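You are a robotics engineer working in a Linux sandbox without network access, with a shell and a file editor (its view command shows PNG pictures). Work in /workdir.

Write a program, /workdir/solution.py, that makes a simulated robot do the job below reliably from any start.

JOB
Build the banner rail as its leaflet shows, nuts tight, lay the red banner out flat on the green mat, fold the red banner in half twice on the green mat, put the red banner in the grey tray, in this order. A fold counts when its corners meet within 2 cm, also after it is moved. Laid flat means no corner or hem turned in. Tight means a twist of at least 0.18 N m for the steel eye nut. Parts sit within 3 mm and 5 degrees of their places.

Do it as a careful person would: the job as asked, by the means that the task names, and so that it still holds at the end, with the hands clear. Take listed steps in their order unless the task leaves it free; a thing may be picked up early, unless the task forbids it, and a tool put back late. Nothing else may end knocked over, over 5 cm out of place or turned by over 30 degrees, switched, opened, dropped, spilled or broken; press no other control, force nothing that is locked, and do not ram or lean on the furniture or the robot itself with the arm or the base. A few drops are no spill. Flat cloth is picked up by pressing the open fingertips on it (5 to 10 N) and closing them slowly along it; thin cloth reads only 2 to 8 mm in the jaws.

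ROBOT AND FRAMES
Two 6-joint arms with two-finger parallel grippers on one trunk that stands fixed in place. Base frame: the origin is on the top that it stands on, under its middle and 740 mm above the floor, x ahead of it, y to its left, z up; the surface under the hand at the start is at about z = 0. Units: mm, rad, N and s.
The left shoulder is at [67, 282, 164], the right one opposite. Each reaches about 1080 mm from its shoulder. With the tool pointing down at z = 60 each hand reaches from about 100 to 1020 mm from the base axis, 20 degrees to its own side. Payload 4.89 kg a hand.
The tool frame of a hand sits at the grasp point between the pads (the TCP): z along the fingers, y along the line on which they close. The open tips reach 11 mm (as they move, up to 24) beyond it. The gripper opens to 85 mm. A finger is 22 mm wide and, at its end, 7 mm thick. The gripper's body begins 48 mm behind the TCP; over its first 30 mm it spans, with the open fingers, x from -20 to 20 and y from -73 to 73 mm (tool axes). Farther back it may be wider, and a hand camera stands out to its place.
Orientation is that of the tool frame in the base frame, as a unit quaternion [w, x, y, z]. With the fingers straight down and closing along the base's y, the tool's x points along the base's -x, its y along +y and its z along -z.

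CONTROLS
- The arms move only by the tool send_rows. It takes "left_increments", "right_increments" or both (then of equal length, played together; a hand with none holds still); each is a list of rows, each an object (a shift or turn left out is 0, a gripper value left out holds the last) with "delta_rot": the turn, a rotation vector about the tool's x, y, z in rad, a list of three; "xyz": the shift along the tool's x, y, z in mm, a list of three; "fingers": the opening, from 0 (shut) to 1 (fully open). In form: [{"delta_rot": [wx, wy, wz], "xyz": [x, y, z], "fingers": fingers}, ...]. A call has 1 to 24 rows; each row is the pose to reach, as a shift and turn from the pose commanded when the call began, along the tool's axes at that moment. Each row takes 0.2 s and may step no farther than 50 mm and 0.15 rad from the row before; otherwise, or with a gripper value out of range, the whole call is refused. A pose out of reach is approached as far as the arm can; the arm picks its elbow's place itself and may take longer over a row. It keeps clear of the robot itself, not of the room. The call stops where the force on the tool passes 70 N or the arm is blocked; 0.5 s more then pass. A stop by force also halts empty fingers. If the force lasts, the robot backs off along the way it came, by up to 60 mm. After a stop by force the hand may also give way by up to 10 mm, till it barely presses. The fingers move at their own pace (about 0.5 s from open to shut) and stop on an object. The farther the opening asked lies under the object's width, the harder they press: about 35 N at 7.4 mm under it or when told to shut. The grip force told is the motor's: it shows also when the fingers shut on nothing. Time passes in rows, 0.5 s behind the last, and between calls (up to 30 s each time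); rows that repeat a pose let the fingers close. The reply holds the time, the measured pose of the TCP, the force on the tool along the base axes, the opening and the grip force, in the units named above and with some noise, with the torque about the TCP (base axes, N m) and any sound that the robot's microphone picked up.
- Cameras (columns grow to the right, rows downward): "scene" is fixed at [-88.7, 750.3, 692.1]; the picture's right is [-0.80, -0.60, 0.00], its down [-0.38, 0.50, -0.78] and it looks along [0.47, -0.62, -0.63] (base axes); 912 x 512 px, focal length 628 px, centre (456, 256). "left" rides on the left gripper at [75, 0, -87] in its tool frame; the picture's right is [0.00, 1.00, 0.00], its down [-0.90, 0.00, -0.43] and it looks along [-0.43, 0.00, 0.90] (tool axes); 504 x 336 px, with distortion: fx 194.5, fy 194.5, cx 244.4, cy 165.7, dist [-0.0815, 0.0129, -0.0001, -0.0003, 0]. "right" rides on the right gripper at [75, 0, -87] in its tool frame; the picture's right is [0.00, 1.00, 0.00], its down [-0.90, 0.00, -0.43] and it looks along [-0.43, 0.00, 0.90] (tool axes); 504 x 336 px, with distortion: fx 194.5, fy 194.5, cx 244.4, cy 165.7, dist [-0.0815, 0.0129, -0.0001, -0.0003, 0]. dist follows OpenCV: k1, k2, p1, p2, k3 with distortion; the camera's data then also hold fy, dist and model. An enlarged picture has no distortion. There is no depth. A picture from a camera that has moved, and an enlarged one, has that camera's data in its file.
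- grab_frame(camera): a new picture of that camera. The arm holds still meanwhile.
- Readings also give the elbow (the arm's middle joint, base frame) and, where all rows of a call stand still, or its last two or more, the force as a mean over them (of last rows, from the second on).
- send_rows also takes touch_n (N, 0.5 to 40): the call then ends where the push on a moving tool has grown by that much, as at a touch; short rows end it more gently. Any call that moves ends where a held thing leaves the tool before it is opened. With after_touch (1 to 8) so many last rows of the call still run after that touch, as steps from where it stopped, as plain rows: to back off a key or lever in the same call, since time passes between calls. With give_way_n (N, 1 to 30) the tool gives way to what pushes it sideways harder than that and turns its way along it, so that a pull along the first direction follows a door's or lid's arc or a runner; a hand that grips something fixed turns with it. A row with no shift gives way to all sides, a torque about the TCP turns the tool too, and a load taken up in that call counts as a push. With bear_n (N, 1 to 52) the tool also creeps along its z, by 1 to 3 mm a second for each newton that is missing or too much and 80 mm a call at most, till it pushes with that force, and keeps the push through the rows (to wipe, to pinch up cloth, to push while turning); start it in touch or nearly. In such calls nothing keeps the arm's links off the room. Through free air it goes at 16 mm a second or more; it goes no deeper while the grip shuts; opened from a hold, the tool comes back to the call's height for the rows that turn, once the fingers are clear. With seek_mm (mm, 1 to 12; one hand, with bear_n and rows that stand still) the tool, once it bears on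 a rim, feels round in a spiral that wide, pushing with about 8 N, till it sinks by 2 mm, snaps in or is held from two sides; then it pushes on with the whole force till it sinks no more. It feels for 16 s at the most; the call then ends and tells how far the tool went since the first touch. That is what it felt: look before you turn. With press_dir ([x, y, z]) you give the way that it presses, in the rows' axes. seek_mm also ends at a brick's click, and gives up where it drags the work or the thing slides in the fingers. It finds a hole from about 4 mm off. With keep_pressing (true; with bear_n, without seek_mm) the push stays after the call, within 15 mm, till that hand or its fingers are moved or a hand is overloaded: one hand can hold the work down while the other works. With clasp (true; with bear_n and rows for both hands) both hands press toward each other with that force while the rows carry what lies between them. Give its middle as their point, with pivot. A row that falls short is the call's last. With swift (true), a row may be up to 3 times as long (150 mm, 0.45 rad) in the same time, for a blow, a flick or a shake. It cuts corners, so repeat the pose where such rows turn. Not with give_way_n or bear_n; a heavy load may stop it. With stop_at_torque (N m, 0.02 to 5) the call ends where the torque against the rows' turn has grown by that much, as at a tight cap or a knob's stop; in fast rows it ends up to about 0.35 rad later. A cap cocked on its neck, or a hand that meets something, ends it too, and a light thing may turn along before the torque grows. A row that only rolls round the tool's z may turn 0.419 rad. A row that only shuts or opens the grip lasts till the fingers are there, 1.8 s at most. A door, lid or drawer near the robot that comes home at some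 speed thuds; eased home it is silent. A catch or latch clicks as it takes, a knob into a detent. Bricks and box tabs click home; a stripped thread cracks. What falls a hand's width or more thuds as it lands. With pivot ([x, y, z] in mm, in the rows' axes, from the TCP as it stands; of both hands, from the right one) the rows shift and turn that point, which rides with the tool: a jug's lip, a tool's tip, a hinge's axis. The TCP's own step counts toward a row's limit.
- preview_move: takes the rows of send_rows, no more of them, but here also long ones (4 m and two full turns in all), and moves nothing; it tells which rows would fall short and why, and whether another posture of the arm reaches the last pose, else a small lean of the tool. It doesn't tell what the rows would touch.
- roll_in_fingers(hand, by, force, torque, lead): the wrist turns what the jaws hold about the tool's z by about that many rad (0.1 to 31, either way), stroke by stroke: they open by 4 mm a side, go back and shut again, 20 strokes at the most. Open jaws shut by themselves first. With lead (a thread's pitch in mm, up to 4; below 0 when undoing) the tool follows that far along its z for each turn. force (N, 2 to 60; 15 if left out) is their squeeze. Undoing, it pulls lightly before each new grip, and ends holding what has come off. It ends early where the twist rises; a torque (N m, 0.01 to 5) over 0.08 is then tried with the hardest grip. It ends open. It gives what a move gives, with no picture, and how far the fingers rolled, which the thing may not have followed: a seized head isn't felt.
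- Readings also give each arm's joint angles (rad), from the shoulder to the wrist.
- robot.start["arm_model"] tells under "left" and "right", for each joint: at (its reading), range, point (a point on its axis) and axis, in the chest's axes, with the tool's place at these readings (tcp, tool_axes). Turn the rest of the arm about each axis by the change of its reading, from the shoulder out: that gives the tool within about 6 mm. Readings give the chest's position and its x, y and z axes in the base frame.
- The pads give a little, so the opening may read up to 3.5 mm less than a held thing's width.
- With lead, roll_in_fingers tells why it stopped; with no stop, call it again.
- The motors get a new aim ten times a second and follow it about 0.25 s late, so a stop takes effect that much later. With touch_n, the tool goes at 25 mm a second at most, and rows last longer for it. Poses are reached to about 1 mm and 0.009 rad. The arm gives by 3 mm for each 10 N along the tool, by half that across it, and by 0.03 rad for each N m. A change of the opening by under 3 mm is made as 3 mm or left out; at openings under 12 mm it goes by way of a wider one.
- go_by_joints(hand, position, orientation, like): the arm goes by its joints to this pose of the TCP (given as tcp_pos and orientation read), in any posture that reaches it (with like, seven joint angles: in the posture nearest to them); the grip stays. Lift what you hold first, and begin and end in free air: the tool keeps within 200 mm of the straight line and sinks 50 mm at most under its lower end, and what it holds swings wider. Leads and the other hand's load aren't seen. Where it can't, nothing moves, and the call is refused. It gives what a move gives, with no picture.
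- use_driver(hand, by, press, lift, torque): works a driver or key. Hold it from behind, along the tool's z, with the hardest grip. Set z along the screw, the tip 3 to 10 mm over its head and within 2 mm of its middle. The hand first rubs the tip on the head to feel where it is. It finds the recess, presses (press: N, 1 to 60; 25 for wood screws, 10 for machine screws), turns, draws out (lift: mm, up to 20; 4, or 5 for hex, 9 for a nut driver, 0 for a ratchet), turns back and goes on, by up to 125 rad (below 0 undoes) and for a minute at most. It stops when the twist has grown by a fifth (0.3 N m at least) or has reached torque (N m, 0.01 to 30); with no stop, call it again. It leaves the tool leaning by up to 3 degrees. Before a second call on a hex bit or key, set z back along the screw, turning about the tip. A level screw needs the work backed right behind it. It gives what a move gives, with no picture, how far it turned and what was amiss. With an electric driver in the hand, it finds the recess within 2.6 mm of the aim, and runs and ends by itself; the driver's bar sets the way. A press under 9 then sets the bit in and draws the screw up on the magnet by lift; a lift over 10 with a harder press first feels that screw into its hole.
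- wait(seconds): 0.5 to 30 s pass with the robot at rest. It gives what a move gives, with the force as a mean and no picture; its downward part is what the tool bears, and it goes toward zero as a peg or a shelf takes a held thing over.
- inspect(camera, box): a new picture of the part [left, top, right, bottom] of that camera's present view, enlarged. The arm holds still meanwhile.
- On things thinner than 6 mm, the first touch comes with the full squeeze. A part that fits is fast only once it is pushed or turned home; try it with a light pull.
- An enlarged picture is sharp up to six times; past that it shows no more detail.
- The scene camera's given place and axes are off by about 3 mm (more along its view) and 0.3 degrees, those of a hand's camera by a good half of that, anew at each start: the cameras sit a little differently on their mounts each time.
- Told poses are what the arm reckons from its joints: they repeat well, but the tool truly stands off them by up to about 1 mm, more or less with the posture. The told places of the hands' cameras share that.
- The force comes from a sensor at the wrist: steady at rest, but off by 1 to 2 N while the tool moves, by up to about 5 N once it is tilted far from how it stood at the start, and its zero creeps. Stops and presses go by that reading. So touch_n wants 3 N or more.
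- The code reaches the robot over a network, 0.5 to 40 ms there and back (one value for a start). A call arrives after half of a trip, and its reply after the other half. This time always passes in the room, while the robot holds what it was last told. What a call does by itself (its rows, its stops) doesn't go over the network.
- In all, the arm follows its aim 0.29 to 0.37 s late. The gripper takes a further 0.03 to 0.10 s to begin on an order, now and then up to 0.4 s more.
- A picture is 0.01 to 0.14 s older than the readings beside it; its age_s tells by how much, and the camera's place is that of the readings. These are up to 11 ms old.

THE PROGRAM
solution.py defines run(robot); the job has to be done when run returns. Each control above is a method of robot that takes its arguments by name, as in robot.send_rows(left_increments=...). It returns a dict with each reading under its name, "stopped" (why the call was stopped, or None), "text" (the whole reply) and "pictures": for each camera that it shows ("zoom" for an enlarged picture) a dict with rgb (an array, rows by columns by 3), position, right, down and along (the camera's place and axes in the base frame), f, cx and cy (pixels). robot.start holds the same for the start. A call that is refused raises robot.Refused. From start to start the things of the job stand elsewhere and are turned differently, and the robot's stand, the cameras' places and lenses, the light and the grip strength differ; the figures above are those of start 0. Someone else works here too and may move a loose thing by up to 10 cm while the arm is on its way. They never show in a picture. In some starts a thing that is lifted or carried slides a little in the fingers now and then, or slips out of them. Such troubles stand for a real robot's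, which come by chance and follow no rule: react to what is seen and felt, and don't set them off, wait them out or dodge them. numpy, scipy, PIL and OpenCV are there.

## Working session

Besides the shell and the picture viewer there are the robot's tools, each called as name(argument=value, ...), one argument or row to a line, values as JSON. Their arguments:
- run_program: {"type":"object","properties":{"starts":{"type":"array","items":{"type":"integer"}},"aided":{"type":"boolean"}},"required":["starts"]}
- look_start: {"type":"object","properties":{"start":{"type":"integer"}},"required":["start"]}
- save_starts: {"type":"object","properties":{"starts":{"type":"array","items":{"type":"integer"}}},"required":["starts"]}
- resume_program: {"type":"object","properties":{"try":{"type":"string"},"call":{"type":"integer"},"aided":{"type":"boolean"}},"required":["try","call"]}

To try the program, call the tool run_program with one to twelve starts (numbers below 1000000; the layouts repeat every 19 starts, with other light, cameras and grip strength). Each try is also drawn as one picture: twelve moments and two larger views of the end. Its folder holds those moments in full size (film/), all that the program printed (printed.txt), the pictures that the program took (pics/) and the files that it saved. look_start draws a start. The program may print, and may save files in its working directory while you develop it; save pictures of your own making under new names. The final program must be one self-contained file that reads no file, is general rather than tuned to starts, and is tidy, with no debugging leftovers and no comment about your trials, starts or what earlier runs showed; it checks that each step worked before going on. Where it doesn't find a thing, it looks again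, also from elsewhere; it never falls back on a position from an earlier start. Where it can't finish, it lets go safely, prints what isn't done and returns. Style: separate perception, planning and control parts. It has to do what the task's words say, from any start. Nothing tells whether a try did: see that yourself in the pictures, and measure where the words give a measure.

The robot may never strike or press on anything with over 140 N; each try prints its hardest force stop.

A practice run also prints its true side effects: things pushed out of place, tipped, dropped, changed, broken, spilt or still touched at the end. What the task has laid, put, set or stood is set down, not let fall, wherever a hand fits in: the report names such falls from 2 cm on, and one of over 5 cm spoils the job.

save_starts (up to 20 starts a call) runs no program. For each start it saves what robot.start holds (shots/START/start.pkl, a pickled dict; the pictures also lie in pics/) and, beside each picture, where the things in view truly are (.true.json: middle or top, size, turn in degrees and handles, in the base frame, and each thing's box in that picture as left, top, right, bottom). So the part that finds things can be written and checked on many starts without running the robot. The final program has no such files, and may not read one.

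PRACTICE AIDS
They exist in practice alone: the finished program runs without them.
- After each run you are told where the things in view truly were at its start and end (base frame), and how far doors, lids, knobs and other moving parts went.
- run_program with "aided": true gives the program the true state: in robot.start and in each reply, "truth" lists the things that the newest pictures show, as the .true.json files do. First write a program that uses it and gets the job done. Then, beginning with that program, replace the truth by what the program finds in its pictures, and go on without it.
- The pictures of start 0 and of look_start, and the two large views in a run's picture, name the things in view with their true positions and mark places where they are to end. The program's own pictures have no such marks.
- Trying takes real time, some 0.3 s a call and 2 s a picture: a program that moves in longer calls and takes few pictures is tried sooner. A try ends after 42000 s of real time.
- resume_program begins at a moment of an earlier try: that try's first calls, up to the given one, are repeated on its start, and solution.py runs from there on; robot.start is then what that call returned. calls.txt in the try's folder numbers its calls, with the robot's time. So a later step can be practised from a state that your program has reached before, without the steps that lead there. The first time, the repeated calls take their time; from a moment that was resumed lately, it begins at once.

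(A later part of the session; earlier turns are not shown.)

```bash
cd /workdir; cat src/30_banner.py; cat dev/hooks.py; cat dev/sc.py dev/st.py; cat dev/f4.py
```

```text
# ======================================================================================
# Perception: the banner
# ======================================================================================

BANNER_SIZE, BANNER_TOP = vec(434, 275), 4.5
OUTLINE_STEP = 2.0
EAR_GAP = 8.5
BORDER_INSET, PRINT_WARMTH = 17.0, 0.6
# Stretches of the outline (from, to, allowed miss) in which a straight edge is sought beside a tip.
EDGE_FITS = ((8, 80, 2.6), (26, 90, 2.2), (8, 80, 4.0), (8, 54, 2.2), (6, 34, 2.0))
BLUNT_FITS = ((26, 90, 2.6), (44, 108, 2.6))

# An edge that leaves a tip: its direction, its normal into the cloth, how far it runs straight,
# and whether the border printed on the banner's front runs beside it.
Leg = namedtuple("Leg", "along normal length bordered")
# A place where the outline juts out. If it has two straight legs, xy is where they meet and gap how far
# the cloth stays from there. The first leg lies clockwise of the second; front tells which face is up.
Tip = namedtuple("Tip", "xy angle inward legs gap front")


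def redness(rgb):
    logs = np.log(rgb.astype(np.float32) + 4)
    return logs[..., 0] - logs[..., 1]


def fit_line(points):
    """A point on the best line, its direction from the first point to the last, and the worst miss."""
    middle = points.mean(0)
    along = np.linalg.svd(points - middle, full_matrices=False)[2][0]
    along = along * np.sign(along @ (points[-1] - points[0]))
    return middle, along, float(np.abs((points - middle) @ across(along)).max())


def meet(a, u, b, v):
    return a + u * ((b - a) @ across(v)) / (u @ across(v))


class Cloth:
    """The banner seen from above: its mask in a plan and its outline, counterclockwise."""

    def __init__(self, plan, mask):
        self.plan, self.mask, self.redness = plan, mask, redness(plan.rgb)
        green = plan.seen & (plan.colours()[0] < -0.4)
        self.front_redness = (np.median(self.redness[green]) if green.sum() > 100 else -0.4) + 1.41
        self.area, self.centre = mask.sum() * plan.pitch ** 2, plan.xy[mask].mean(0)
        self.cut_off = bool((morph(mask, cv2.MORPH_DILATE, 2) & ~np.pad(plan.seen[1:-1, 1:-1], 1)).any())
        self.depths = (ndimage.distance_transform_edt(mask) - ndimage.distance_transform_edt(~mask)) * plan.pitch
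        ring = max(cv2.findContours(mask.astype(np.uint8), cv2.RETR_EXTERNAL, cv2.CHAIN_APPROX_NONE)[0], key=len)
        ring = ndimage.gaussian_filter1d(plan.point(ring[::-1, 0]), 1.0, axis=0, mode="wrap")
        lengths = np.r_[0, np.cumsum(np.linalg.norm(np.diff(ring, axis=0), axis=1))]
        marks = np.arange(0, lengths[-1], OUTLINE_STEP)
        self.outline = np.stack([np.interp(marks, lengths, ring[:, k]) for k in (0, 1)], 1)

    def depth(self, points):
        """How far the points lie within the outline; below 0 outside."""
        return self.sample(self.depths, np.atleast_2d(points))

    def stretch(self, index, start, end):
        """The outline from start to end millimetres on from a point of it."""
        steps = np.arange(start, end + np.sign(end - start), np.sign(end - start) * OUTLINE_STEP) / OUTLINE_STEP
        return self.outline[(index + steps.astype(int)) % len(self.outline)]

    def sample(self, image, points):
        return ndimage.map_coordinates(image, np.moveaxis(self.plan.pixel(points), -1, 0)[::-1], order=1, mode="nearest")

    def straight_run(self, index, way, fits):
        """A point on the straight edge that leaves a point of the outline, its direction and its length."""
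        for start, end, slack in fits:
            point, along, miss = fit_line(self.stretch(index, way * start, way * end))
            if miss < slack:
                return point, along, end
        return point, along, 0

    def leg(self, xy, along, normal, length):
        steps = np.arange(26, np.clip(length, 34, 64), 3.0)[:, None, None]
        insets = (BORDER_INSET + np.arange(-5, 6, 1.0))[None, :, None]
        paleness = -self.sample(self.redness, xy + along * steps + normal * insets)
        beside = -self.sample(self.redness, xy + along * steps[:, 0] + normal * 7)
        return Leg(along, normal, length, bool(np.mean(paleness.max(1) - beside > 0.3) > 0.7))

    def tip_at(self, index):
        xy, gap = self.outline[index], 0.0
        close, beyond = ([self.straight_run(index, way, fits) for way in (1, -1)] for fits in (EDGE_FITS, BLUNT_FITS))
        for runs, skew, farthest in ((close, 0.3, 32), ((close[0], beyond[1]), 0.25, 45), ((beyond[0], close[1]), 0.25, 45),
                                     (close, 0.6, 32)):
            (a, u, length_u), (b, v, length_v) = runs
            angle = (heading(v) - heading(u)) % (2 * math.pi)
            if min(length_u, length_v) > 0 and abs(angle - math.pi / 2) < skew and norm(meet(a, u, b, v) - xy) < farthest:
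                xy = meet(a, u, b, v)
                gap = self.distance_to(xy)
                break
        near = self.mask & (np.linalg.norm(self.plan.xy - xy, axis=-1) < 60 + gap)
        legs = (self.leg(xy, u, across(u), length_u), self.leg(xy, v, -across(v), length_v))
        front = np.percentile(self.redness[near & (self.depths > 1)], 65) > self.front_redness
        return Tip(xy, angle, unit(self.plan.xy[near].mean(0) - xy), legs, gap, bool(front))

    def tips(self):
        back, ahead = (np.roll(self.outline, shift, 0) - self.outline for shift in (13, -13))
        angles = (np.arctan2(back[:, 1], back[:, 0]) - np.arctan2(ahead[:, 1], ahead[:, 0])) % (2 * math.pi)
        sharpest = (angles == ndimage.minimum_filter1d(angles, 33, mode="wrap")) & (angles < 2.6)
        tips = []
        for tip in sorted(map(self.tip_at, np.flatnonzero(sharpest)), key=cornerness, reverse=True):
            if all(norm(tip.xy - better.xy) > 15 for better in tips):
                tips.append(tip)
        return tips

    def distance_to(self, xy):
        return float(np.linalg.norm(self.outline - xy, axis=1).min())

    def handedness(self, tip):
        """1 if a long hem seems to leave a tip as its second leg, -1 if as its first, else 0."""
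        steps = np.arange(50, 470, 10.0)
        first, second = (10 * np.cumprod(self.depth(tip.xy + 12 * leg.normal + steps[:, None] * leg.along) > -0.06 * steps).sum()
                         for leg in tip.legs)
        return int(np.sign(second - first)) if max(first, second) > 280 else 0


def cornerness(tip):
    """How surely a tip is one of the banner's own corners, lying open: above 2 it can be trusted."""
    shorter, longer = sorted(leg.length for leg in tip.legs)
    borders = sum(leg.bordered for leg in tip.legs)
    score = 1.0 + min(shorter, 60) / 40 - (longer < 54) - tip.gap / 25 - max(0.0, abs(tip.angle - math.pi / 2) - 0.12) / 0.2
    return max(score, -1.0) + ((-2.0, -1.0, 2.0)[borders] if tip.front or borders else 0.0)


def find_cloth(view, ground, centre, half, pitch=1.5, z=BANNER_TOP):
    """The banner within half of centre, or None. On the ground (mat or tray) its pale print is told from what is bare."""
    plan = Plan(view, centre, half, z, pitch)
    red = plan.seen & (plan.colours()[0] > 0.3)
    warm, near = warmth(cv2.GaussianBlur(plan.rgb, (0, 0), 0.7)), morph(red, cv2.MORPH_DILATE, 30 / pitch)
    within = plan.seen & (ground.outside(plan.xy) < -4)
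    bare = warm[within & ~morph(red, cv2.MORPH_DILATE, 8 / pitch)]
    pale = within & near & (warm > (np.percentile(bare, 30) + PRINT_WARMTH) / 2) if bare.size else red
    mask = morph(red, cv2.MORPH_CLOSE, 4 / pitch) | pale
    mask = largest(ndimage.binary_fill_holes(morph(mask, cv2.MORPH_OPEN, 1)))
    return Cloth(plan, mask) if mask.sum() * pitch ** 2 > 600 else None


class Sheet:
    """Four straight edges fitted to a cloth: corners far left, near left, near right and far right.

    Side k ends at corner k. A corner's gap is the cloth missing there, a side's dent how much it wavers.
    """

    def __init__(self, cloth, mat):
        box = box_round(cloth.plan, cloth.mask)
        frame = Box(box.xy, mat.angle + wrap(box.angle - mat.angle, math.pi / 2), (0, 0))
        local, self.cloth, self.dents, lines = frame.local(cloth.outline), cloth, [], []
        half = np.ptp(local, axis=0) / 2
        for axis, sign in ((1, -1), (0, 1), (1, 1), (0, -1)):
            along, out = local[:, 1 - axis], sign * local[:, axis]
            edge = (out > 0.3 * half[axis]) & (np.abs(along) < max(half[1 - axis] - 32, 0.5 * half[1 - axis]))
            points = cloth.outline[edge if edge.sum() > 5 else out > 0].astype(np.float32)
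            dx, dy, x, y = cv2.fitLine(points, cv2.DIST_HUBER, 2.0, 0.01, 0.01).ravel()
            lines.append((vec(x, y), vec(dx, dy)))
            self.dents.append(float(np.ptp((points - (x, y)) @ vec(-dy, dx))))
        self.corners = np.array([meet(*lines[k], *lines[(k + 1) % 4]) for k in range(4)])
        self.tips = [self.tip_near(corner) for corner in self.corners]
        self.gaps = [min(cloth.distance_to(corner), tip.gap or math.inf) for corner, tip in zip(self.corners, self.tips)]
        self.front = bool(np.percentile(cloth.redness[cloth.mask], 65) > cloth.front_redness)
        self.sides = np.linalg.norm(np.roll(self.corners, 1, 0) - self.corners, axis=1)
        self.skew = abs(norm(self.corners[0] - self.corners[2]) - norm(self.corners[1] - self.corners[3]))

    def tip_near(self, corner):
        cloth = self.cloth
        return cloth.tip_at(np.linalg.norm(cloth.outline - corner - 20 * unit(corner - cloth.centre), axis=1).argmin())

    def matches(self, size, slack, gap, dent):
        """Whether it is a rectangle of this size (far side first), within these limits."""
        return (np.abs(self.sides - np.tile(size, 2)).max() < slack and self.skew < 2 * slack
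                and max(self.gaps) < gap and max(self.dents) < dent)

    def lies_on(self, box, margin=4.0):
        return box.outside(self.corners).max() < margin

    def is_open(self):
        return self.matches(BANNER_SIZE, 42, 48, 38)

    def is_flat(self):
        return self.matches(BANNER_SIZE, 9, EAR_GAP, 9.5)

    def has_even_hems(self):
        """Whether the right side is as long, as straight and as sharp at its corners as a single short hem."""
        return abs(self.sides[3] - BANNER_SIZE[1]) < 13 and max(self.gaps[2:]) < 12 and self.dents[3] < 14

    def is_quartered(self):
        size = BANNER_SIZE / 2 + (2, 0)
        return self.matches(size, 22, 16, 36) or self.matches(size[::-1], 22, 16, 36)


# ======================================================================================
# Perception: the tray
# ======================================================================================

TRAY_SIZE, TRAY_RIM, TRAY_FLOOR = vec(322, 222), 36.0, 4.0


def beside(mat):
    """Where the search for the tray begins."""
    return Box(mat.point(-430), mat.angle - math.pi / 2, TRAY_SIZE)


def find_tray(view, guess, half):
    """The tray within half of a guessed one, or None; what the picture leaves open stays as guessed."""
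    plan = Plan(view, guess.xy, half + 220, TRAY_RIM, 4.0)
    hues, grey, light = plan.colours()
    plain = np.abs(hues) < 0.25
    known = view.shows(view.project(np.dstack([plan.xy, np.full(hues.shape, TRAY_RIM)])), past_fingers=True)
    darkest = max(-0.15, np.percentile(np.where(plain & known, light, -1.0)[known], 90) - 0.75) if known.any() else 0.0
    tray = plain & (grey > np.where(light > 0.4, 0.35, 0.6)) & (light > darkest)
    ground = (hues < -0.4) | (plain & (grey < 0.35) & (light > -0.6))
    evidence = (known * (1.0 * tray - ground)).astype(np.float32)
    cut = np.ceil(np.ones(2) * half / plan.pitch).astype(int)
    best = (-math.inf,)
    for turned in np.arange(-0.7, 0.71, 0.035):
        box = Box(guess.xy, guess.angle + turned, TRAY_SIZE)
        edges = [at_height(box.point(*(TRAY_SIZE / 2 - inset) * (i, j)), z)
                 for i in (-1, 1) for j in (-1, 1) for inset, z in ((0, TRAY_RIM), (6, 0.0))]
        pattern = cv2.fillConvexPoly(np.zeros(hues.shape, np.float32), cv2.convexHull(plan.cast(edges)), 1)
        scores = cv2.matchTemplate(evidence, pattern[cut[1]:-cut[1], cut[0]:-cut[0]], cv2.TM_CCORR)
        shifts = (np.stack(np.meshgrid(*map(np.arange, scores.shape[::-1])), -1) - cut) * plan.pitch
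        scores = scores - 1.5 * np.linalg.norm(shifts, axis=-1) - 150 * abs(turned)
        best = max(best, (scores.max(), turned, *((peak(scores) - cut) * plan.pitch)))
    found = Box(guess.xy + best[2:], guess.angle + best[1], TRAY_SIZE)
    within = evidence[found.outside(plan.xy) < 0]
    return found if (within > 0).sum() > 0.2 * within.size and (within < 0).sum() < 0.06 * within.size else None

import pickle, time, sys, traceback
REAL_RUN = run
T0 = time.time(); PICN = [0]; TRUTH = {}
def log(*a):
    with open('log.txt', 'a') as f: print(*a, file=f)
def _who(skip=()):
    f = sys._getframe(2); names = []
    while f and len(names) < 2:
        n = f.f_code.co_name
        if n not in ('call', 'roll', 'play', 'follow', 'move', 'shift', 'travel', 'enlarge', 'spot', 'area', 'whole', 'reach', '<lambda>', '<listcomp>', '<genexpr>', '<dictcomp>', '_call', '_call2', '_w') : names.append(n)
        f = f.f_back
    return '<'.join(names)
def f1(v): return '(' + ','.join('%.1f' % x for x in v) + ')'
LIMIT = [520]
_call0 = Arms.call; CALLN = [0]
def _call(self, control, **k):
    CALLN[0] += 1
    if self.state['time_s'] > LIMIT[0]: raise SystemError('dev time limit')
    try: r = _call0(self, control, **k)
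    except Exception as e:
        log(CALLN[0], 'REFUSED', _who(), control, str(e)[:200]); raise
    tr = r.get('truth') or []
    tr = tr['things'] if isinstance(tr, dict) else tr
    TRUTH['now'] = tr
    if control in ('grab_frame', 'inspect'):
        pic = dict(r['pictures']['zoom' if control == 'inspect' else k['camera']]); PICN[0] += 1
        pic['png'] = cv2.imencode('.png', np.asarray(pic.pop('rgb')))[1]
        name = '%03d_%s' % (PICN[0], _who().split('<')[0])
        pickle.dump({'pic': pic, 'truth': tr, 'hand': k['camera'], 'mount': TRUTH.get('mount', {}).get(k['camera']), 'state': {a: b for a, b in self.state.items() if a not in ('pictures', 'truth', 'text', 'arm_model')}}, open(name + '.pkl', 'wb'))
        log(CALLN[0], '  pic', name)
    elif control == 'preview_move':
        if not r['text'].startswith('every'): log(CALLN[0], '  no', _who(), r['text'][:110].replace('\n', ' '))
    else:
        hs = [h for h in HANDS if h + '_increments' in k or k.get('hand') == h] or HANDS
        opt = ' '.join('%s=%.2g' % (a, b) for a, b in k.items() if isinstance(b, (int, float)) and a != 'swift')
        for key in r:
            if 'sound' in key and r[key]: log('   SOUND', r[key])
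        s = (r['stopped'] or ''); s = s.split('): ')[-1][:45] if s else ''
        log(CALLN[0], r['time_s'], _who(), opt, *['%s%s F%s T%.2f j%.2f w%.1f' % (h[0], f1(r[h + '_tcp_pos']), f1(r.get(h + '_mean force', r[h + '_ft_force'])), r[h + '_ft_torque'][2], r[h + '_joint angles'][-1], r[h + '_width']) for h in hs], ('STOP ' + s) if s else '')
    return r
Arms.call = _call
_eyes0 = Eyes.__init__
def _eyes(self, arms):
    _eyes0(self, arms); TRUTH['mount'] = self.mount
Eyes.__init__ = _eyes
def show(x):
    if isinstance(x, Sighting): return '[%s %s %.0f s%.2f]' % (x.kind, f1(x.xy), math.degrees(x.angle), x.score)
    if isinstance(x, Box): return '[box %s %.1f %s]' % (f1(x.xy), math.degrees(x.angle), f1(x.size))
    if isinstance(x, Grasp): return '[grasp %s %s o%.0f yaw%.2f lean%.2f>%.2f]' % (x.part.kind, x.hand, x.hold.offset, x.yaw, x.lean, x.towards)
    if isinstance(x, np.ndarray): return f1(x.ravel()[:12])
    if isinstance(x, (list, tuple)): return '(' + ' '.join(show(y) for y in x) + ')'
    if isinstance(x, float): return '%.2f' % x
    return str(x)[:150]
def trace(owner, *names):
    for name in names:
        def make(fn, name):
            def _w(*a, **k):
                r = fn(*a, **k); log('   =', name, show(r)); return r
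            return _w
        if owner is None: globals()[name] = make(globals()[name], name)
        else: setattr(owner, name, make(getattr(owner, name), name))
def truths(*keys):
    log('   truth', *['%s%s/%s/%s' % (t['name'].split()[-1], f1(t.get('centre', t.get('top'))), t.get('yaw'), t.get('tilt')) for t in TRUTH.get('now', []) if any(k in t['name'] for k in keys)])
def guarded(go):
    def run(robot):
        try: go(robot)
        except Exception: log(traceback.format_exc())
        log('real', time.time() - T0)
    return run

def print(*a, file=None):
    if file is None: log('   PRINT', *a)
    else: file.write(' '.join(map(str, a)) + '\n')
import sys,glob,re
for R in sorted(glob.glob('/workdir/runs/%s_start*'%sys.argv[1]),key=lambda r:int(r.split('start')[1])):
    try: L=open(R+'/log.txt').read().splitlines()
    except Exception: continue
    out=[];t='0';n='0'
    for l in L:
        m=re.match(r'(\d+) ([\d.]+) ',l)
        if m: n,t=m.groups()
        if l.startswith('   = STEP survey'): out.append('#%s@%s:%s'%(n,t.split('.')[0],l.split()[-1]))
        elif re.match(r'   = [A-Z]{3}',l): out.append(l[5:])
        elif 'PRINT' in l: out.append('{%s:%s}'%(n,l.split('PRINT ')[1].replace('trying again: ','').replace('the ','')[:32]))
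        elif 'STOP' in l and 'touch' not in l: out.append('STOP'+n)
        elif l.startswith(('DONE','real')): out.append(l[:9])
        elif re.match(r'[\w.]*(Error|Failed|Mishap|Refused)\b',l): out.append('!!'+n+' '+l[:110])
    print(R.split('start')[1],' '.join(out))
import sys,glob,re
for R in sorted(glob.glob('/workdir/runs/%s_start*'%sys.argv[1]),key=lambda r:int(r.split('start')[1])):
    try: L=open(R+'/log.txt').read().splitlines()
    except Exception: continue
    out=[];t='0';n='0'
    for l in L:
        m=re.match(r'(\d+) ([\d.]+) ',l)
        if m: n,t=m.groups()
        if re.match(r'   = (fit_strip|fit_spacer|fit_nut|STEP)',l): out.append(l.split()[1].replace('fit_','')+'@'+t.split('.')[0])
        elif 'PRINT' in l: out.append('{%s:%s}'%(n,l.split('PRINT ')[1].replace('trying again: ','')[:60]))
        elif l.startswith(('DONE','real')): out.append(l[:9])
        elif re.match(r'[\w.]*(Error|Failed|Mishap|Refused)\b',l): out.append('!!'+n+' '+l[:150])
    print(R.split('start')[1],' '.join(out))
# full job with logs (after f2)
trace(None,'fit_part','find_bar','find_mat','find_leaflet','calibrate_mount')
trace(Bench,'choose_grasp','lower')
trace(RailBuilder,'fit_strip','fit_spacer','fit_nut','look_at_stud','measure_strip')
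def _rail_done(a,r):
    sc=a[0].scene; log('mat',show(sc.mat),'tray',show(sc.tray)); log('   = RAIL'); LIMIT[0]=a[0].arms.state['time_s']+CLOTH_TIME[0]
CLOTH_TIME=[270]
after(RailBuilder,'build',_rail_done)
def go(robot):
    variants(robot); REAL_RUN(robot); log('DONE')
LIMIT[0]=620
run=guarded(go)
```

```bash
cd /workdir; ls -lt dev/*.py | head -40; ls runs | sed 's/_start.*//' | uniq -c | tr '\n' ' '; grep -l -i "scoop\|stow" dev/*.py
```

```text
-rw-r--r-- 1 agent agent  601 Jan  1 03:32 dev/v3.py
-rw-r--r-- 1 agent agent 5890 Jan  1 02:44 dev/mock.py
-rw-r--r-- 1 agent agent 4136 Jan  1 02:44 dev/f2.py
-rw-r--r-- 1 agent agent 3179 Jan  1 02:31 dev/sim.py
-rw-r--r-- 1 agent agent  925 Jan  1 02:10 dev/fv.py
-rw-r--r-- 1 agent agent 3956 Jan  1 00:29 dev/hooks.py
-rw-r--r-- 1 agent agent  533 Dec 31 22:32 dev/f4.py
-rw-r--r-- 1 agent agent 1201 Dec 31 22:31 dev/an16.py
-rw-r--r-- 1 agent agent  948 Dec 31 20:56 dev/an15.py
-rw-r--r-- 1 agent agent 1075 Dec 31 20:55 dev/an14.py
-rw-r--r-- 1 agent agent 2520 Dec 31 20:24 dev/g7.py
-rw-r--r-- 1 agent agent 2272 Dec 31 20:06 dev/g6.py
-rw-r--r-- 1 agent agent  851 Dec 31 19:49 dev/an13.py
-rw-r--r-- 1 agent agent 2886 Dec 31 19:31 dev/g5.py
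-rw-r--r-- 1 agent agent 1434 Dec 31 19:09 dev/glib.py
-rw-r--r-- 1 agent agent 2837 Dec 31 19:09 dev/g4.py
-rw-r--r-- 1 agent agent 1523 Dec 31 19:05 dev/an12.py
-rw-r--r-- 1 agent agent 1888 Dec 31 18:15 dev/g3.py
-rw-r--r-- 1 agent agent  708 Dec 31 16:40 dev/v2.py
-rw-r--r-- 1 agent agent 4079 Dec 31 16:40 dev/f3.py
-rw-r--r-- 1 agent agent  707 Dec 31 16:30 dev/tm.py
-rw-r--r-- 1 agent agent  947 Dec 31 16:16 dev/an11.py
-rw-r--r-- 1 agent agent  979 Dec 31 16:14 dev/an10.py
-rw-r--r-- 1 agent agent 1055 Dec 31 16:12 dev/pv.py
-rw-r--r-- 1 agent agent  222 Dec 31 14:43 dev/v1.py
-rw-r--r-- 1 agent agent  592 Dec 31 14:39 dev/tt2.py
-rw-r--r-- 1 agent agent 1200 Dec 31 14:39 dev/an9.py
-rw-r--r-- 1 agent agent 1108 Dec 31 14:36 dev/an8.py
-rw-r--r-- 1 agent agent 1073 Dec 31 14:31 dev/tt1.py
-rw-r--r-- 1 agent agent 1033 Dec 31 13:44 dev/g2.py
-rw-r--r-- 1 agent agent 1938 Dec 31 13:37 dev/g1.py
-rw-r--r-- 1 agent agent  980 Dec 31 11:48 dev/hp.py
-rw-r--r-- 1 agent agent 1436 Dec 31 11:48 dev/an7.py
-rw-r--r-- 1 agent agent 1371 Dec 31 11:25 dev/an6.py
-rw-r--r-- 1 agent agent  909 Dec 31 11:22 dev/cu.py
-rw-r--r-- 1 agent agent  712 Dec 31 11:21 dev/sv2.py
-rw-r--r-- 1 agent agent 4102 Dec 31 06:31 dev/f1.py
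-rw-r--r-- 1 agent agent 1387 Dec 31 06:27 dev/an5.py
-rw-r--r-- 1 agent agent 1134 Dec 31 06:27 dev/tc1.py
-rw-r--r-- 1 agent agent  879 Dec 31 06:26 dev/an4.py
      1 002       1 003       3 004       6 005      12 006       1 007       1 008       4 009       1 010       1 011      10 012       4 013       8 014       1 015       7 016       1 017       1 018       1 019       1 020       1 021      12 022      12 023       1 024       1 025       1 026       1 027      12 028      12 030       1 031       1 032       1 033       1 034       1 035      12 036      12 037      12 038      12 039 dev/an13.py
dev/an15.py
dev/an16.py
dev/f2.py
dev/f3.py
dev/fv.py
dev/g7.py
dev/v1.py
dev/v2.py
dev/v3.py
```

```bash
cd /workdir; python dev/sc.py 039 | cut -c1-420
```

```text
191 VAR0 #5@4:0.23/o0.23 COR OPP NXT0 #40@65:1.01/o0.98 WIP #51@83:1.01/o0.98 FLAT FOLD2 #71@131:0.27/S16 STOW WID2.3 END/S68 !!87 SystemError: end real 1707
193 VAR0 #5@4:0.24/o0.25 COR OPP NXT0 #51@80:0.93/o0.93 WIP #62@97:0.95/o0.95 STR #69@106:0.99/o0.99 SCR #83@126:0.97/o0.96 PLA #90@135:0.99/o0.98 STR #97@144:1.00/o1.00 FLAT {107:right hand did not get where it } #112@169:0.51/P5 COR OPP !!130 SystemError: dev time limit real 1859
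202 VAR0 #5@3:0.22/o0.23 COR OPP NXT0 #40@61:0.99/o0.98 WIP #51@77:1.00/o0.99 PLA #58@86:0.99/o0.99 STR #65@94:1.01/o0.99 STR #72@103:1.01/o1.00 FLAT FOLD2 #92@149:0.27/S25 STOW WID3.2 END/S26 !!110 SystemError: end real 1814
203 VAR2 #5@3:0.24/o0.24 COR OPP NXT0 #41@62:0.98/o0.97 HEM+1 #53@84:0.96/o0.94 WIP #64@103:0.96/o0.94 STR #74@113:1.02/o1.00 PLA #81@122:1.02/o1.00 STR #88@131:1.03/o1.00 SCR #99@150:1.02/o1.00 FLAT {109:right hand did not get where it } #114@177:0.53/P5 STOP120 {123:fingers did not get banner} #126@191:0.52/P10 COR !!133 SystemError: dev time limit real 1780
204 VAR3 #5@3:0.31/o0.31 COR OPP NXT0 #41@64:0.99/o0.98 WIP #52@83:0.99/o0.98 STR #59@92:1.02/o1.00 FLAT {69:right hand did not get where it } #74@117:0.52/P3 COR OPP NONXT #100@160:0.31/P18 COR OPP NONXT !!123 SystemError: dev time limit real 2126
205 VAR1 #5@3:0.23/o0.24 COR OPP NXT0 #43@67:0.97/o0.98 WIP #54@85:0.98/o1.00 HEM-1 #66@105:0.94/o0.96 WIP #77@122:0.95/o0.98 STR #84@131:0.99/o1.00 FLAT FOLD2 #104@174:0.26/S22 STOW WID3.6 !!119 SystemError: dev time limit real 2016
207 VAR3 #5@4:0.24/o0.25 COR STOP20 OPP NXT0 #50@75:0.99/o0.98 WIP #61@92:1.00/o0.98 STR #68@101:1.01/o1.00 FLAT FOLD2 #88@147:0.27/S23 STOW WID13.0 END/S173 !!104 SystemError: end real 1877
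210 VAR2 #5@3:0.23/o0.23 COR OPP NXT0 #41@64:0.97/o0.96 WIP #52@82:0.99/o0.98 PLA #59@91:0.98/o0.97 STR #66@100:0.99/o0.99 STR #73@108:1.00/o1.00 STR #80@117:1.00/o1.00 FLAT FOLD2 #100@159:0.27/S15 STOW WID6.7 END/S43 !!117 SystemError: end real 1869
212 VAR1 #5@4:0.25/o0.25 COR OPP NXT0 #41@66:0.90/o0.88 COR OPP NONXT #67@110:0.62/o0.60 COR OPP NXT0 #103@169:1.01/o0.98 WIP #114@187:1.02/o1.00 STR #121@195:1.03/o1.00 !!126 SystemError: dev time limit real 2076
221 VAR2 #5@4:0.23/o0.23 COR OPP NXT0 #41@69:0.98/o0.95 WIP #52@86:1.02/o0.99 PLA #59@94:1.03/o1.00 FLAT FOLD2 #79@136:0.28/S29 STOW WID7.7 END/S42 !!96 SystemError: end real 1795
224 VAR3 #5@3:0.24/o0.24 COR OPP NXT0 #40@64:0.99/o0.98 WIP #51@81:1.02/o1.00 FLAT FOLD2 #71@125:0.27/S27 STOW WID6.8 END/S30 !!87 SystemError: end real 1697
226 VAR2 #5@3:0.24/o0.25 COR OPP NXT0 #40@65:1.00/o0.99 WIP #51@81:1.00/o0.99 STR #58@90:1.02/o1.00 SCR #69@107:1.02/o1.00 FLAT FOLD2 #89@152:0.27/S14 STOW WID7.2 END/S29 !!106 SystemError: end real 1828
```

```bash
cd /workdir; cat dev/f3.py dev/v2.py dev/g7.py; cat dev/glib.py; python dev/sc.py 037 | cut -c1-300 | sed 's/.*FLAT//' 
```

```text
V={}
def ordered(): return corners()[V['order']]
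def logs(tag,out=None):
    if not banner(): return log('   = S',tag,'unseen')
    c=ordered(); out=V.get('out',vec(1,0)); q=(c[:,:2]-c[1,:2])@np.array([out,across(out)]).T
    log('   = SPR %s/S%.0f'%(tag,spread())); log('   rel',tag,*['%s(%.0f,%.0f,z%.0f)'%(n,*q[k],c[k,2]) for n,k in (('Tt',3),('Bt',0),('Bb',1),('Tb',2))])
def closeup(job,xy,yaw=0.0):
    arms,eyes=job.fingers.arms,job.fingers.eyes
    arms.travel({'right':aloft('right',at_height(xy+35*direction(yaw),150),yaw)},140,opening=44); eyes.area('right',xy,70,8)
def square(job,sheet,tag,floor):
    fingers,arms=job.fingers,job.fingers.arms; c=ordered()[:,:2]; m=c.mean(0)
    k=min((k for k in range(4) if sheet.sides[k]>sheet.sides.mean()),key=lambda k:norm((sheet.corners[k]+sheet.corners[k-1])/2-m))
    out=V['out']=-across(unit(sheet.corners[k]-sheet.corners[k-1])); side=across(out); logs(tag)
    closeup(job,m+side*25-out*15)
    for tilt,force,drift in V[tag]:
        c=ordered()[:,:2]; lag=max(c[0]@out,c[1]@out)-c[3]@out; stroke=min(14,lag-6)
        if stroke<3: break
        w=stroke+12; spot=c[3]+out*(stroke+1-w/2)+side*(18+max(0,(c[0]-c[3])@side))
        yaw=heading(side)+math.pi*(side@(1,0.5)<0); axes=leaned(tool(yaw),heading(-out),tilt)
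        low=at_height(spot,floor+20)-finger_reach(w)*axes[:,2]
        arms.travel({'right':(low+60*UP,axes)},110,opening=w); arms.move('right',low,step=30)
        p,r=arms.aim['right']; t0=np.array(arms.state['right_ft_torque'])
        arms.play({'right':[(p,r,None)]*8},bear_n=force); t=np.array(arms.state['right_ft_torque'])-t0; F=arms.force('right')
        log('   sq lag %.0f stroke %.0f tilt %.2f F%d drift %d lever %.1f'%(lag,stroke,tilt,force,drift,-1000*t[:2]@side/max(F[2],1))); logs('pressed')
        p,r=arms.aim['right']
        arms.play({'right':[(p-at_height(out,0)*drift*stroke/2*s,r,w-stroke*s) for s in (1/3,2/3,1,1,1)]},bear_n=force); logs('closed')
        fingers.rise(['right'],40); logs('sq')
    closeup(job,m+side*25-out*15); logs('end')
def _pinched(a,r):
    if V.get('look'): a[0].eyes.whole('right'); a[0].eyes.whole('left')
after(Fingers,'pinch',_pinched)
before(Fingers,'draw_off',lambda a:V.get('out') is not None and logs('laid'))
def go(robot):
    arms=Arms(robot); eyes=Eyes(arms); scene=Scene(); variants(robot)
    arms.travel({'left':(vec(400,400,330),tool(0)),'right':OVERVIEW},330)
    view=eyes.whole('right'); scene.mat=mat=find_mat([view]); scene.leaflet=arms.leaflet=find_leaflet(view,mat)
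    scene.tray=find_tray(view,beside(mat),vec(260,200)); log('mat',show(mat),'tray',show(scene.tray))
    scene.rail=Box(on_mat(mat,0,335),0,RAIL_SIZE); job=BannerJob(arms,eyes,scene); fingers=job.fingers
    while True:
        try:
            sheet=Sheet(fingers.survey(),mat)
            if sheet.lies_on(mat,8) and (sheet.is_flat() or job.spreader.slides>=2 and sheet.matches(BANNER_SIZE,14,EAR_GAP,14)): break
            job.spreader.improve(sheet)
        except Mishap as e: print(e); fingers.recover()
    V['order']=[int(np.linalg.norm(corners()[:,:2]-q,axis=1).argmin()) for q in sheet.corners] if banner() else [0,1,2,3]
    job.folder.first_fold(sheet)
    for attempt in range(3):
        sheet=Sheet(fingers.survey(),mat); log('   = HAL%d'%sheet.is_halved())
        if banner(): c=ordered(); log('   e far',f1(c[3]-c[0]),'near',f1(c[2]-c[1]),'Bmid',f1((c[0]+c[1])/2),'Tmid',f1((c[2]+c[3])/2))
        if not attempt: closeup(job,sheet.corners[3]+(-25,25)); closeup(job,sheet.corners[2]+(25,25))
        V['look']=1
        try: job.folder.second_fold(sheet); break
        except Mishap as e: print(e); fingers.recover()
    V['look']=0; sheet=Sheet(fingers.survey(),mat); log('   = QUA%d'%sheet.is_quartered())
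    if banner(): square(job,sheet,'mat',MAT_TOP)
    sheet=Sheet(fingers.survey(),mat); V['look']=1
    job.stower.stow(sheet); sheet=Sheet(job.stower.survey(),scene.tray); log('   = QUA%d'%sheet.is_quartered())
    if banner(): square(job,sheet,'tray',TRAY_FLOOR)
    job.stower.survey(); log('DONE')
LIMIT[0]=235
run=guarded(go)
KEYS=[(545.5,320.5),(544.2,272.2),(573.0,318.3),(547.0,343.0),(547.8,261.7),(529.1,252.8),(535.5,343.2),(536.0,347.6),(559.7,336.6),(559.9,276.7),(559.9,317.5),(602.3,261.5)]
def variants(robot):
    p=robot.start['right_tcp_pos']; i=int(np.argmin([abs(a-p[0])+abs(b-p[2]) for a,b in KEYS])); k,L=i%4,i//4
    Folder.SKEW=(0,20,35,50)[k]; Folder.OFFSET=(3,7)[(k+L)%2]; Folder.FOLD_OPENING=(76,76,66)[i%3]
    Stower.GRIP=((56,10),(56,0),(80,14),(40,0))[(k+L)%4]
    Q=[(0.06,20,-1),(0.11,10,-1),(0.11,20,0),(0.06,10,0)]; j=(k+2*L+L//2)%4
    V['mat']=[Q[j],Q[(j+1)%4]]; V['tray']=[Q[(j+2)%4],Q[(j+3)%4]]
    log('   = VAR%d:sk%d/o%d/w%d/%d,%d'%(i,Folder.SKEW,Folder.OFFSET,Folder.FOLD_OPENING,*Stower.GRIP))
def go(robot):
    arms,eyes,scene,fingers=setup(robot); mat=scene.mat; folder=Folder(arms,scene,fingers)
    fingers.expect_unmoved=lambda *a:None
    sh=Sheet(fingers.survey(),mat); logc('s0')
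    fl,nl,nr,fr=sh.corners; S=(fr+nr)/2
    ps=fold_pinches([(fl+nl)/2,S],(18,18),(-0.2,0.15),78,scene); L,R=ps; Z=vec(0,0); R.opening=85
    out=unit(R.spot-L.spot)
    def look(): eyes.spot('right',at_height(S,18),60)
    def over(p,xy,h): return at_height(xy,MAT_TOP)-(finger_reach(p.opening)+h)*p.axes[:,2],p.axes,p.opening
    arms.travel({'left':over(L,L.spot,80)[:2],'right':over(R,R.spot,80)[:2]},130,opening=78)
    arms.follow([{'left':over(L,L.spot,10),'right':over(R,R.spot,35)}],step=30)
    fingers.press({'left':[(Z,78*(1-s)) for s in (.2,.4,.6,.8,1,1)]},7.0,8)
    fingers.rise(['left'],14,13); logc('left up')
    c=corners()[:,:2]; S=c.mean(0); spot=R.spot+R.inward*((S-R.spot)@R.inward); log('   S',f1(S),'spot',f1(R.spot),f1(spot))
    arms.follow([{'right':over(R,spot,10)}],step=30)
    fingers.press({'right':[(Z,w) for w in (74,63,52,41,30,30)]},7.0,8); logc('w30'); look()
    fingers.rise(['right'],13,13); logc('raised'); look()
    for w in (17,12,0):
        arms.follow([{'right':(None,None,w),'rows':2}]); logc('w%d G%.1f'%(w,arms.state['right_grasp_force']))
        if w!=17: look()
    arms.follow([{'left':(arms.position('left')+20*UP,),'right':(arms.position('right')+20*UP,)}],step=13); logc('pinched'); look()
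    way=-direction(ahead_of(mat)); start,end,depth=on_mat(mat,200,-35),on_mat(mat,10,-35),114
    arms.follow([{p.hand:(arms.aim[p.hand][0]+UP*92,) for p in ps}],step=25); logc('up')
    arms.follow([folder.held_at(ps,start,depth+26,way,0.3),{'rows':2}],step=30); logc('hang')
    st=[folder.held_at(ps,start+way*a,z,way,t) for (a,z),t in zip(descent(depth,190),(0.35,0.35,0.35,0.8))]
    arms.follow(st+[folder.held_at(ps,end,12,way,0.85)],step=30); logc('laid')
    fingers.draw_off(folder.held_at(ps,end+45*way,36,way,0.85)); logc('off')
    sh=Sheet(fingers.survey(),mat); logc('s1'); log(f1(sh.sides),f1(sh.gaps),f1(sh.dents))
    k=at_height((sh.corners[2]+sh.corners[3])/2,8)
    arms.travel({'right':by_tips(k+vec(0,-70,50),tool(-math.pi/2,0.6))},120,opening=85); eyes.spot('right',k,85)
    if spread()>24: return
    st=Stower(arms,eyes,scene,fingers); c0=fingers.carry
    def carry(stages,**k):
        logc('carry')
        for s in stages: c0([s],**k); logc('tow')
    fingers.carry=carry
    st.stow(sh); logc('stowed'); st.survey(); logc('end')
run=guarded(go)
def banner():
    for t in TRUTH.get('now', []):
        if t['name']=='red banner': return t
def corners(): return np.array(banner()['own_corners'],float)
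def spread():
    if not banner(): return -1
    c=corners(); return max(norm(a-b) for a in c for b in c)
def logc(tag):
    t=banner()
    if t: log('   C',tag,*[f1(c).replace('.0','') for c in t['own_corners']],'open',t['lies_open'],'top',t['top_z'],'S%.0f'%spread())
def setup(robot):
    arms=Arms(robot); eyes=Eyes(arms); scene=Scene()
    view=eyes.whole('right')
    t=[t for t in TRUTH['now'] if t['name']=='green mat'][0]
    scene.mat=mat=Box(t['top'][:2],math.pi/2,MAT_SIZE)
    scene.leaflet=arms.leaflet=find_leaflet(view,mat)
    scene.rail=Box(on_mat(mat,0,335),0,RAIL_SIZE)
    return arms,eyes,scene,Fingers(arms,eyes,scene)
def closeup(fingers,xy,yaw=0.0):
    arms,eyes=fingers.arms,fingers.eyes
    arms.travel({'right':aloft('right',at_height(xy+35*direction(yaw),150),yaw)},140,opening=44); eyes.area('right',xy,70,8)
def side(fingers,point,radius=120):
    view=View(fingers.arms.call('grab_frame',camera='scene')['pictures']['scene'],np.zeros(6)) if 'sv' not in TRUTH else TRUTH['sv']; TRUTH['sv']=view
    px=view.project(np.array([point+radius*vec(i,j,k) for i in(-1,1) for j in(-1,1) for k in (-.5,.5)]))
    fingers.arms.call('inspect',camera='scene',box=[*np.clip(px.min(0),0,None).tolist(),*np.minimum(px.max(0),(911,511)).tolist()])
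LIMIT[0]=1000
 #84@138:0.52/P5 FOLD2 #100@179:0.29/S50 COR NOOPP #112@201:0.29/P62 COR !!120 SystemError: dev time limit real 1472
 #101@159:0.51/P7 FOLD2 #117@205:0.27/S31 COR !!124 SystemError: dev time limit real 1689
117 #5@4:0.25/o0.25 COR OPP NXT0 #39@61:0.97/o0.96 WIP #50@78:0.97/o0.97 STR #57@87:1.01/o1.00 SCR #71@105:1.00/o1.00 STR #78@114:1.00/o1.00 STR #85@122:1.00/o1.00 STR #92@130:1.00/o1.00 HEM+1 #105@152:0.81/o0.80 {114:fingers did not get banner} #117@167:0.81/o0.80 COR OPP NONXT #144@211:0.60/o0.59 
 #63@101:0.52/P4 FOLD2 {78:left hand did not get where it w} {81:left hand did not get where it w} #85@153:0.26/S18 STOW END/S19 DONE real 1276
127 #5@3:0.23/o0.24 COR OPP NXT0 #40@61:0.94/o0.92 HEM-1 #52@81:0.92/o0.91 COR OPP NXT0 #90@145:0.98/o0.98 WIP #101@162:0.99/o0.98 STR #108@171:1.01/o1.00 STR #115@179:1.02/o1.00 STR #122@188:1.02/o1.00 STR #129@197:1.02/o1.00 HEM+1 !!140 SystemError: dev time limit real 1521
 #100@155:0.52/P7 FOLD2 #116@189:0.28/S27 COR OPP !!132 SystemError: dev time limit real 1561
 #82@133:0.53/P8 FOLD2 #98@170:0.28/S23 STOW END/S59 DONE real 1380
 #64@101:0.52/P16 FOLD2 #80@148:0.30/P40 COR OPP NXT0 #116@207:1.01/o0.98 !!122 SystemError: dev time limit real 1649
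134 #5@4:0.23/o0.23 COR OPP NXT0 #43@69:0.99/o0.97 WIP #57@87:1.00/o0.99 STR #64@96:1.01/o1.00 HEM+1 #76@117:0.82/o0.81 COR OPP NXT0 #113@179:0.43/o0.43 COR OPP !!134 SystemError: dev time limit real 1617
 #71@111:0.52/P13 FOLD2 {86:left hand did not get where it w} {89:left hand did not get where it w} #93@164:0.25/S37 STOW END/S56 #111@189:0.25/S56 {120:fingers did not get banner} #126@208:0.26/S74 CO
 #69@109:0.53/P22 FOLD2 #85@146:0.28/S42 COR OPP NXT0 !!127 SystemError: dev time limit real 1554
150 #5@3:0.24/o0.25 {14:fingers did not get banner} #17@19:0.25/o0.25 COR OPP NONXT #48@70:0.44/o0.44 COR OPP NONXT #76@116:0.61/o0.58 COR OPP NXT0 #112@176:0.94/o0.93 HEM+1 #124@198:0.96/o0.94 WIP !!135 SystemError: dev time limit real 1566
```

```bash
cd /workdir; awk '/STEP survey area 0.27/{f=1} f' runs/039_start226/log.txt | cut -c1-210; awk '/STEP survey area 0.27/{f=1} f' runs/039_start191/log.txt | cut -c1-210
```

```text
   = STEP survey area 0.27/S14
   = sheet sides (222.6,142.4,220.1,138.7) gaps (3.1,2.2,1.7,1.4) dents (2.4,1.5,4.1,2.3) skew 6 (392.0,47.5) (249.7,41.6) (253.3,-178.5) (392.0,-175.1)
   = STOW
91 154.4 look_over<find_tray  l(404.5,338.3,279.4) F(-0.1,-0.1,-0.2) T-0.02 j-0.15 w44.5 r(515.8,-519.9,339.7) F(-0.4,0.2,-0.1) T0.01 j-0.51 w44.5 
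92   pic 020_find_tray
93 157.7 come_over<come_down  l(403.8,339.0,279.6) F(-0.4,-0.3,-0.2) T-0.03 j-0.16 w70.5 r(311.2,16.0,95.4) F(-0.3,0.6,-0.1) T0.00 j-2.38 w70.5 
   C v (256,-178,14) (252,-175,7) (250,-177,9) (247,-168,9) open 0.27 top 22.0
94   pic 021_expect_unmoved
95 158.8 come_down<scoop  r(311.8,16.1,40.5) F(0.1,0.0,0.1) T0.02 j-2.38 w70.5 
   C v (256,-178,14) (252,-175,7) (250,-177,9) (247,-168,9) open 0.27 top 22.0
96 159.6 scoop<stow  r(311.6,16.5,40.6) F(0.0,0.1,0.3) T0.01 j-2.37 w70.5 
   C v (256,-178,14) (252,-175,7) (250,-177,9) (247,-168,9) open 0.27 top 22.0
97 162.5 press<scoop bear_n=9 r(311.8,15.4,20.4) F(-0.3,0.1,4.0) T0.00 j-2.37 w71.2 
   C v (256,-178,14) (252,-175,7) (250,-177,9) (247,-168,9) open 0.27 top 22.0
   = share 0.78
98 163.9 scoop<stow bear_n=9 r(311.6,15.5,20.4) F(-0.9,-0.2,9.2) T0.10 j-2.37 w71.2 
   C v (256,-178,13) (252,-175,7) (250,-177,9) (247,-168,9) open 0.27 top 22.0
   = share 0.62
99 165.9 scoop<stow bear_n=9 r(312.6,-17.6,28.6) F(-2.3,2.0,7.2) T0.00 j-2.35 w7.2 
   C v (255,-187,12) (253,-189,7) (251,-190,9) (248,-182,9) open 0.22 top 49.0
100 167.1 rise<scoop  r(312.3,-18.7,54.4) F(0.0,-0.2,-1.0) T-0.03 j-2.35 w7.2 
   C v (254,-187,12) (253,-190,7) (251,-192,9) (247,-182,8) open 0.22 top 74.0
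   = WID7.2
101 170.3 carry<stow  r(314.7,-193.9,283.4) F(-0.2,0.0,-0.3) T-0.01 j-2.84 w6.8 
   C v (243,-220,102) (265,-214,76) (249,-218,82) (248,-216,101) open 0.07 top 299.0
102 173.1 stow<step  r(418.5,-534.6,283.6) F(0.5,0.9,-1.1) T0.07 j-2.54 w6.8 
   C v (373,-471,104) (390,-492,75) (380,-480,80) (382,-471,102) open 0.06 top 300.0
103   pic 022_stow
104 178.0 carry<stow  r(570.0,-478.9,40.2) F(0.0,0.3,-1.3) T0.06 j-2.17 w6.5 
   C v (386,-478,12) (383,-493,5) (374,-481,10) (389,-467,8) open 0.24 top 54.0
   C laid (386,-478,12) (383,-493,5) (374,-481,10) (389,-467,8) open 0.24 top 54.0
105 180.3 draw_off<stow  r(588.6,-472.6,113.0) F(0.9,0.7,-2.2) T0.01 j-2.15 w37.5 
   C v (390,-475,12) (384,-493,5) (375,-481,10) (392,-465,7) open 0.27 top 36.0
106 182.5 look_over<survey  l(403.9,338.9,279.6) F(-0.4,-0.4,-0.1) T-0.02 j-0.16 w44.5 r(525.7,-521.9,300.2) F(-0.2,0.9,-0.6) T-0.02 j-0.49 w44.8 
107   pic 023_survey
   C tray (390,-475,12) (384,-493,5) (375,-481,10) (392,-465,7) open 0.27 top 36.0
   = END/S29
Traceback (most recent call last):
  File "solution.py", line 2616, in run
    try: go(robot)
         ~~^^^^^^^
  File "solution.py", line 2700, in go
    BannerJob(arms,eyes,scene).do(); log('DONE')
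    ~~~~~~~~~~~~~~~~~~~~~~~~~~~~~^^
  File "solution.py", line 2491, in do
    if self.step():
       ~~~~~~~~~^^
  File "solution.py", line 2505, in step
    return self.is_stowed()
           ~~~~~~~~~~~~~~^^
  File "solution.py", line 2515, in is_stowed
    cloth = self.stower.survey()
  File "solution.py", line 2647, in _w
    r=f0(*a,**k); fn(a,r); return r
                  ~~^^^^^
  File "solution.py", line 2709, in _end
    def _end(a,r): raise SystemError('end')
                   ^^^^^^^^^^^^^^^^^^^^^^^^
SystemError: end

real 1828.4258477687836
   = STEP survey area 0.27/S16
   = sheet sides (222.3,141.5,221.1,143.0) gaps (3.7,0.9,6.9,2.5) dents (2.6,1.8,2.1,2.0) skew 8 (396.8,44.7) (255.3,43.4) (248.3,-177.5) (391.3,-177.5)
   = STOW
73 134.2 look_over<find_tray  l(405.9,341.9,280.5) F(0.7,0.1,-0.6) T0.01 j-0.16 w44.5 r(430.9,-532.4,339.8) F(0.3,-0.2,0.1) T-0.01 j-0.65 w44.7 
74   pic 016_find_tray
75 137.4 come_over<come_down  l(405.7,342.0,280.5) F(0.7,0.3,-0.6) T0.01 j-0.16 w54.3 r(300.8,25.0,99.1) F(0.1,-0.4,-0.1) T0.01 j-2.30 w54.9 
   C v (257,-181,9) (249,-173,4) (246,-174,6) (247,-169,7) open 0.26 top 22.0
76   pic 017_expect_unmoved
77 138.4 come_down<scoop  r(300.7,24.8,45.3) F(0.1,-1.2,0.3) T0.00 j-2.30 w54.9 
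   C v (257,-181,9) (249,-173,4) (246,-174,6) (247,-169,7) open 0.26 top 22.0
78 139.3 scoop<stow  r(300.6,25.3,45.4) F(0.0,0.1,0.1) T-0.01 j-2.29 w54.9 
   C v (257,-181,9) (249,-173,4) (246,-174,6) (247,-169,7) open 0.26 top 22.0
79 142.2 press<scoop bear_n=9 r(300.7,24.3,24.4) F(-0.2,-0.4,3.8) T-0.02 j-2.29 w55.1 
   C v (257,-181,9) (249,-173,4) (246,-174,6) (247,-169,7) open 0.26 top 23.0
   = share 0.60
80 144.2 scoop<stow bear_n=9 r(300.6,-1.4,29.4) F(0.4,2.4,6.9) T-0.02 j-2.27 w3.9 
   C v (264,-187,9) (256,-181,4) (253,-181,6) (254,-176,7) open 0.23 top 34.0
81 146.2 rise<scoop  r(301.2,-1.3,55.1) F(-0.3,-1.0,-0.1) T0.00 j-2.27 w2.3 
   C v (263,-186,9) (256,-182,4) (253,-183,6) (254,-178,7) open 0.24 top 61.0
   = WID2.3
82 149.3 carry<stow  r(295.1,-176.7,283.9) F(-1.1,-0.3,-0.3) T0.00 j-2.71 w2.3 
   C v (236,-190,81) (292,-151,41) (269,-137,54) (247,-155,79) open 0.07 top 290.0
83 152.6 stow<step  r(335.9,-501.2,284.0) F(0.7,0.4,-0.1) T0.02 j-2.18 w2.3 
   C v (329,-437,83) (352,-504,40) (357,-465,52) (353,-449,80) open 0.07 top 288.0
84   pic 018_stow
85 157.8 carry<stow  r(496.5,-517.0,41.0) F(-1.1,0.7,0.9) T0.04 j-1.90 w2.3 
   C v (326,-423,7) (329,-491,5) (312,-435,5) (329,-425,6) open 0.24 top 47.0
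   C laid (326,-423,7) (329,-491,5) (312,-435,5) (329,-425,6) open 0.24 top 47.0
86 159.9 draw_off<stow  r(515.6,-520.1,112.6) F(-0.1,1.2,0.0) T0.03 j-1.89 w38.5 
   C v (324,-423,7) (329,-491,5) (310,-435,5) (327,-425,5) open 0.27 top 38.0
87 161.9 look_over<survey  l(406.0,341.5,279.6) F(0.4,0.2,-0.5) T0.01 j-0.16 w44.5 r(439.8,-533.1,300.2) F(-0.4,0.4,0.2) T-0.02 j-0.64 w44.5 
88   pic 019_survey
   C tray (324,-423,7) (329,-491,5) (310,-435,5) (327,-425,5) open 0.27 top 38.0
   = END/S68
Traceback (most recent call last):
  File "solution.py", line 2616, in run
    try: go(robot)
         ~~^^^^^^^
  File "solution.py", line 2700, in go
    BannerJob(arms,eyes,scene).do(); log('DONE')
    ~~~~~~~~~~~~~~~~~~~~~~~~~~~~~^^
  File "solution.py", line 2491, in do
    if self.step():
       ~~~~~~~~~^^
  File "solution.py", line 2505, in step
    return self.is_stowed()
           ~~~~~~~~~~~~~~^^
  File "solution.py", line 2515, in is_stowed
    cloth = self.stower.survey()
  File "solution.py", line 2647, in _w
    r=f0(*a,**k); fn(a,r); return r
                  ~~^^^^^
  File "solution.py", line 2709, in _end
    def _end(a,r): raise SystemError('end')
                   ^^^^^^^^^^^^^^^^^^^^^^^^
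SystemError: end

real 1707.4385092258453
```

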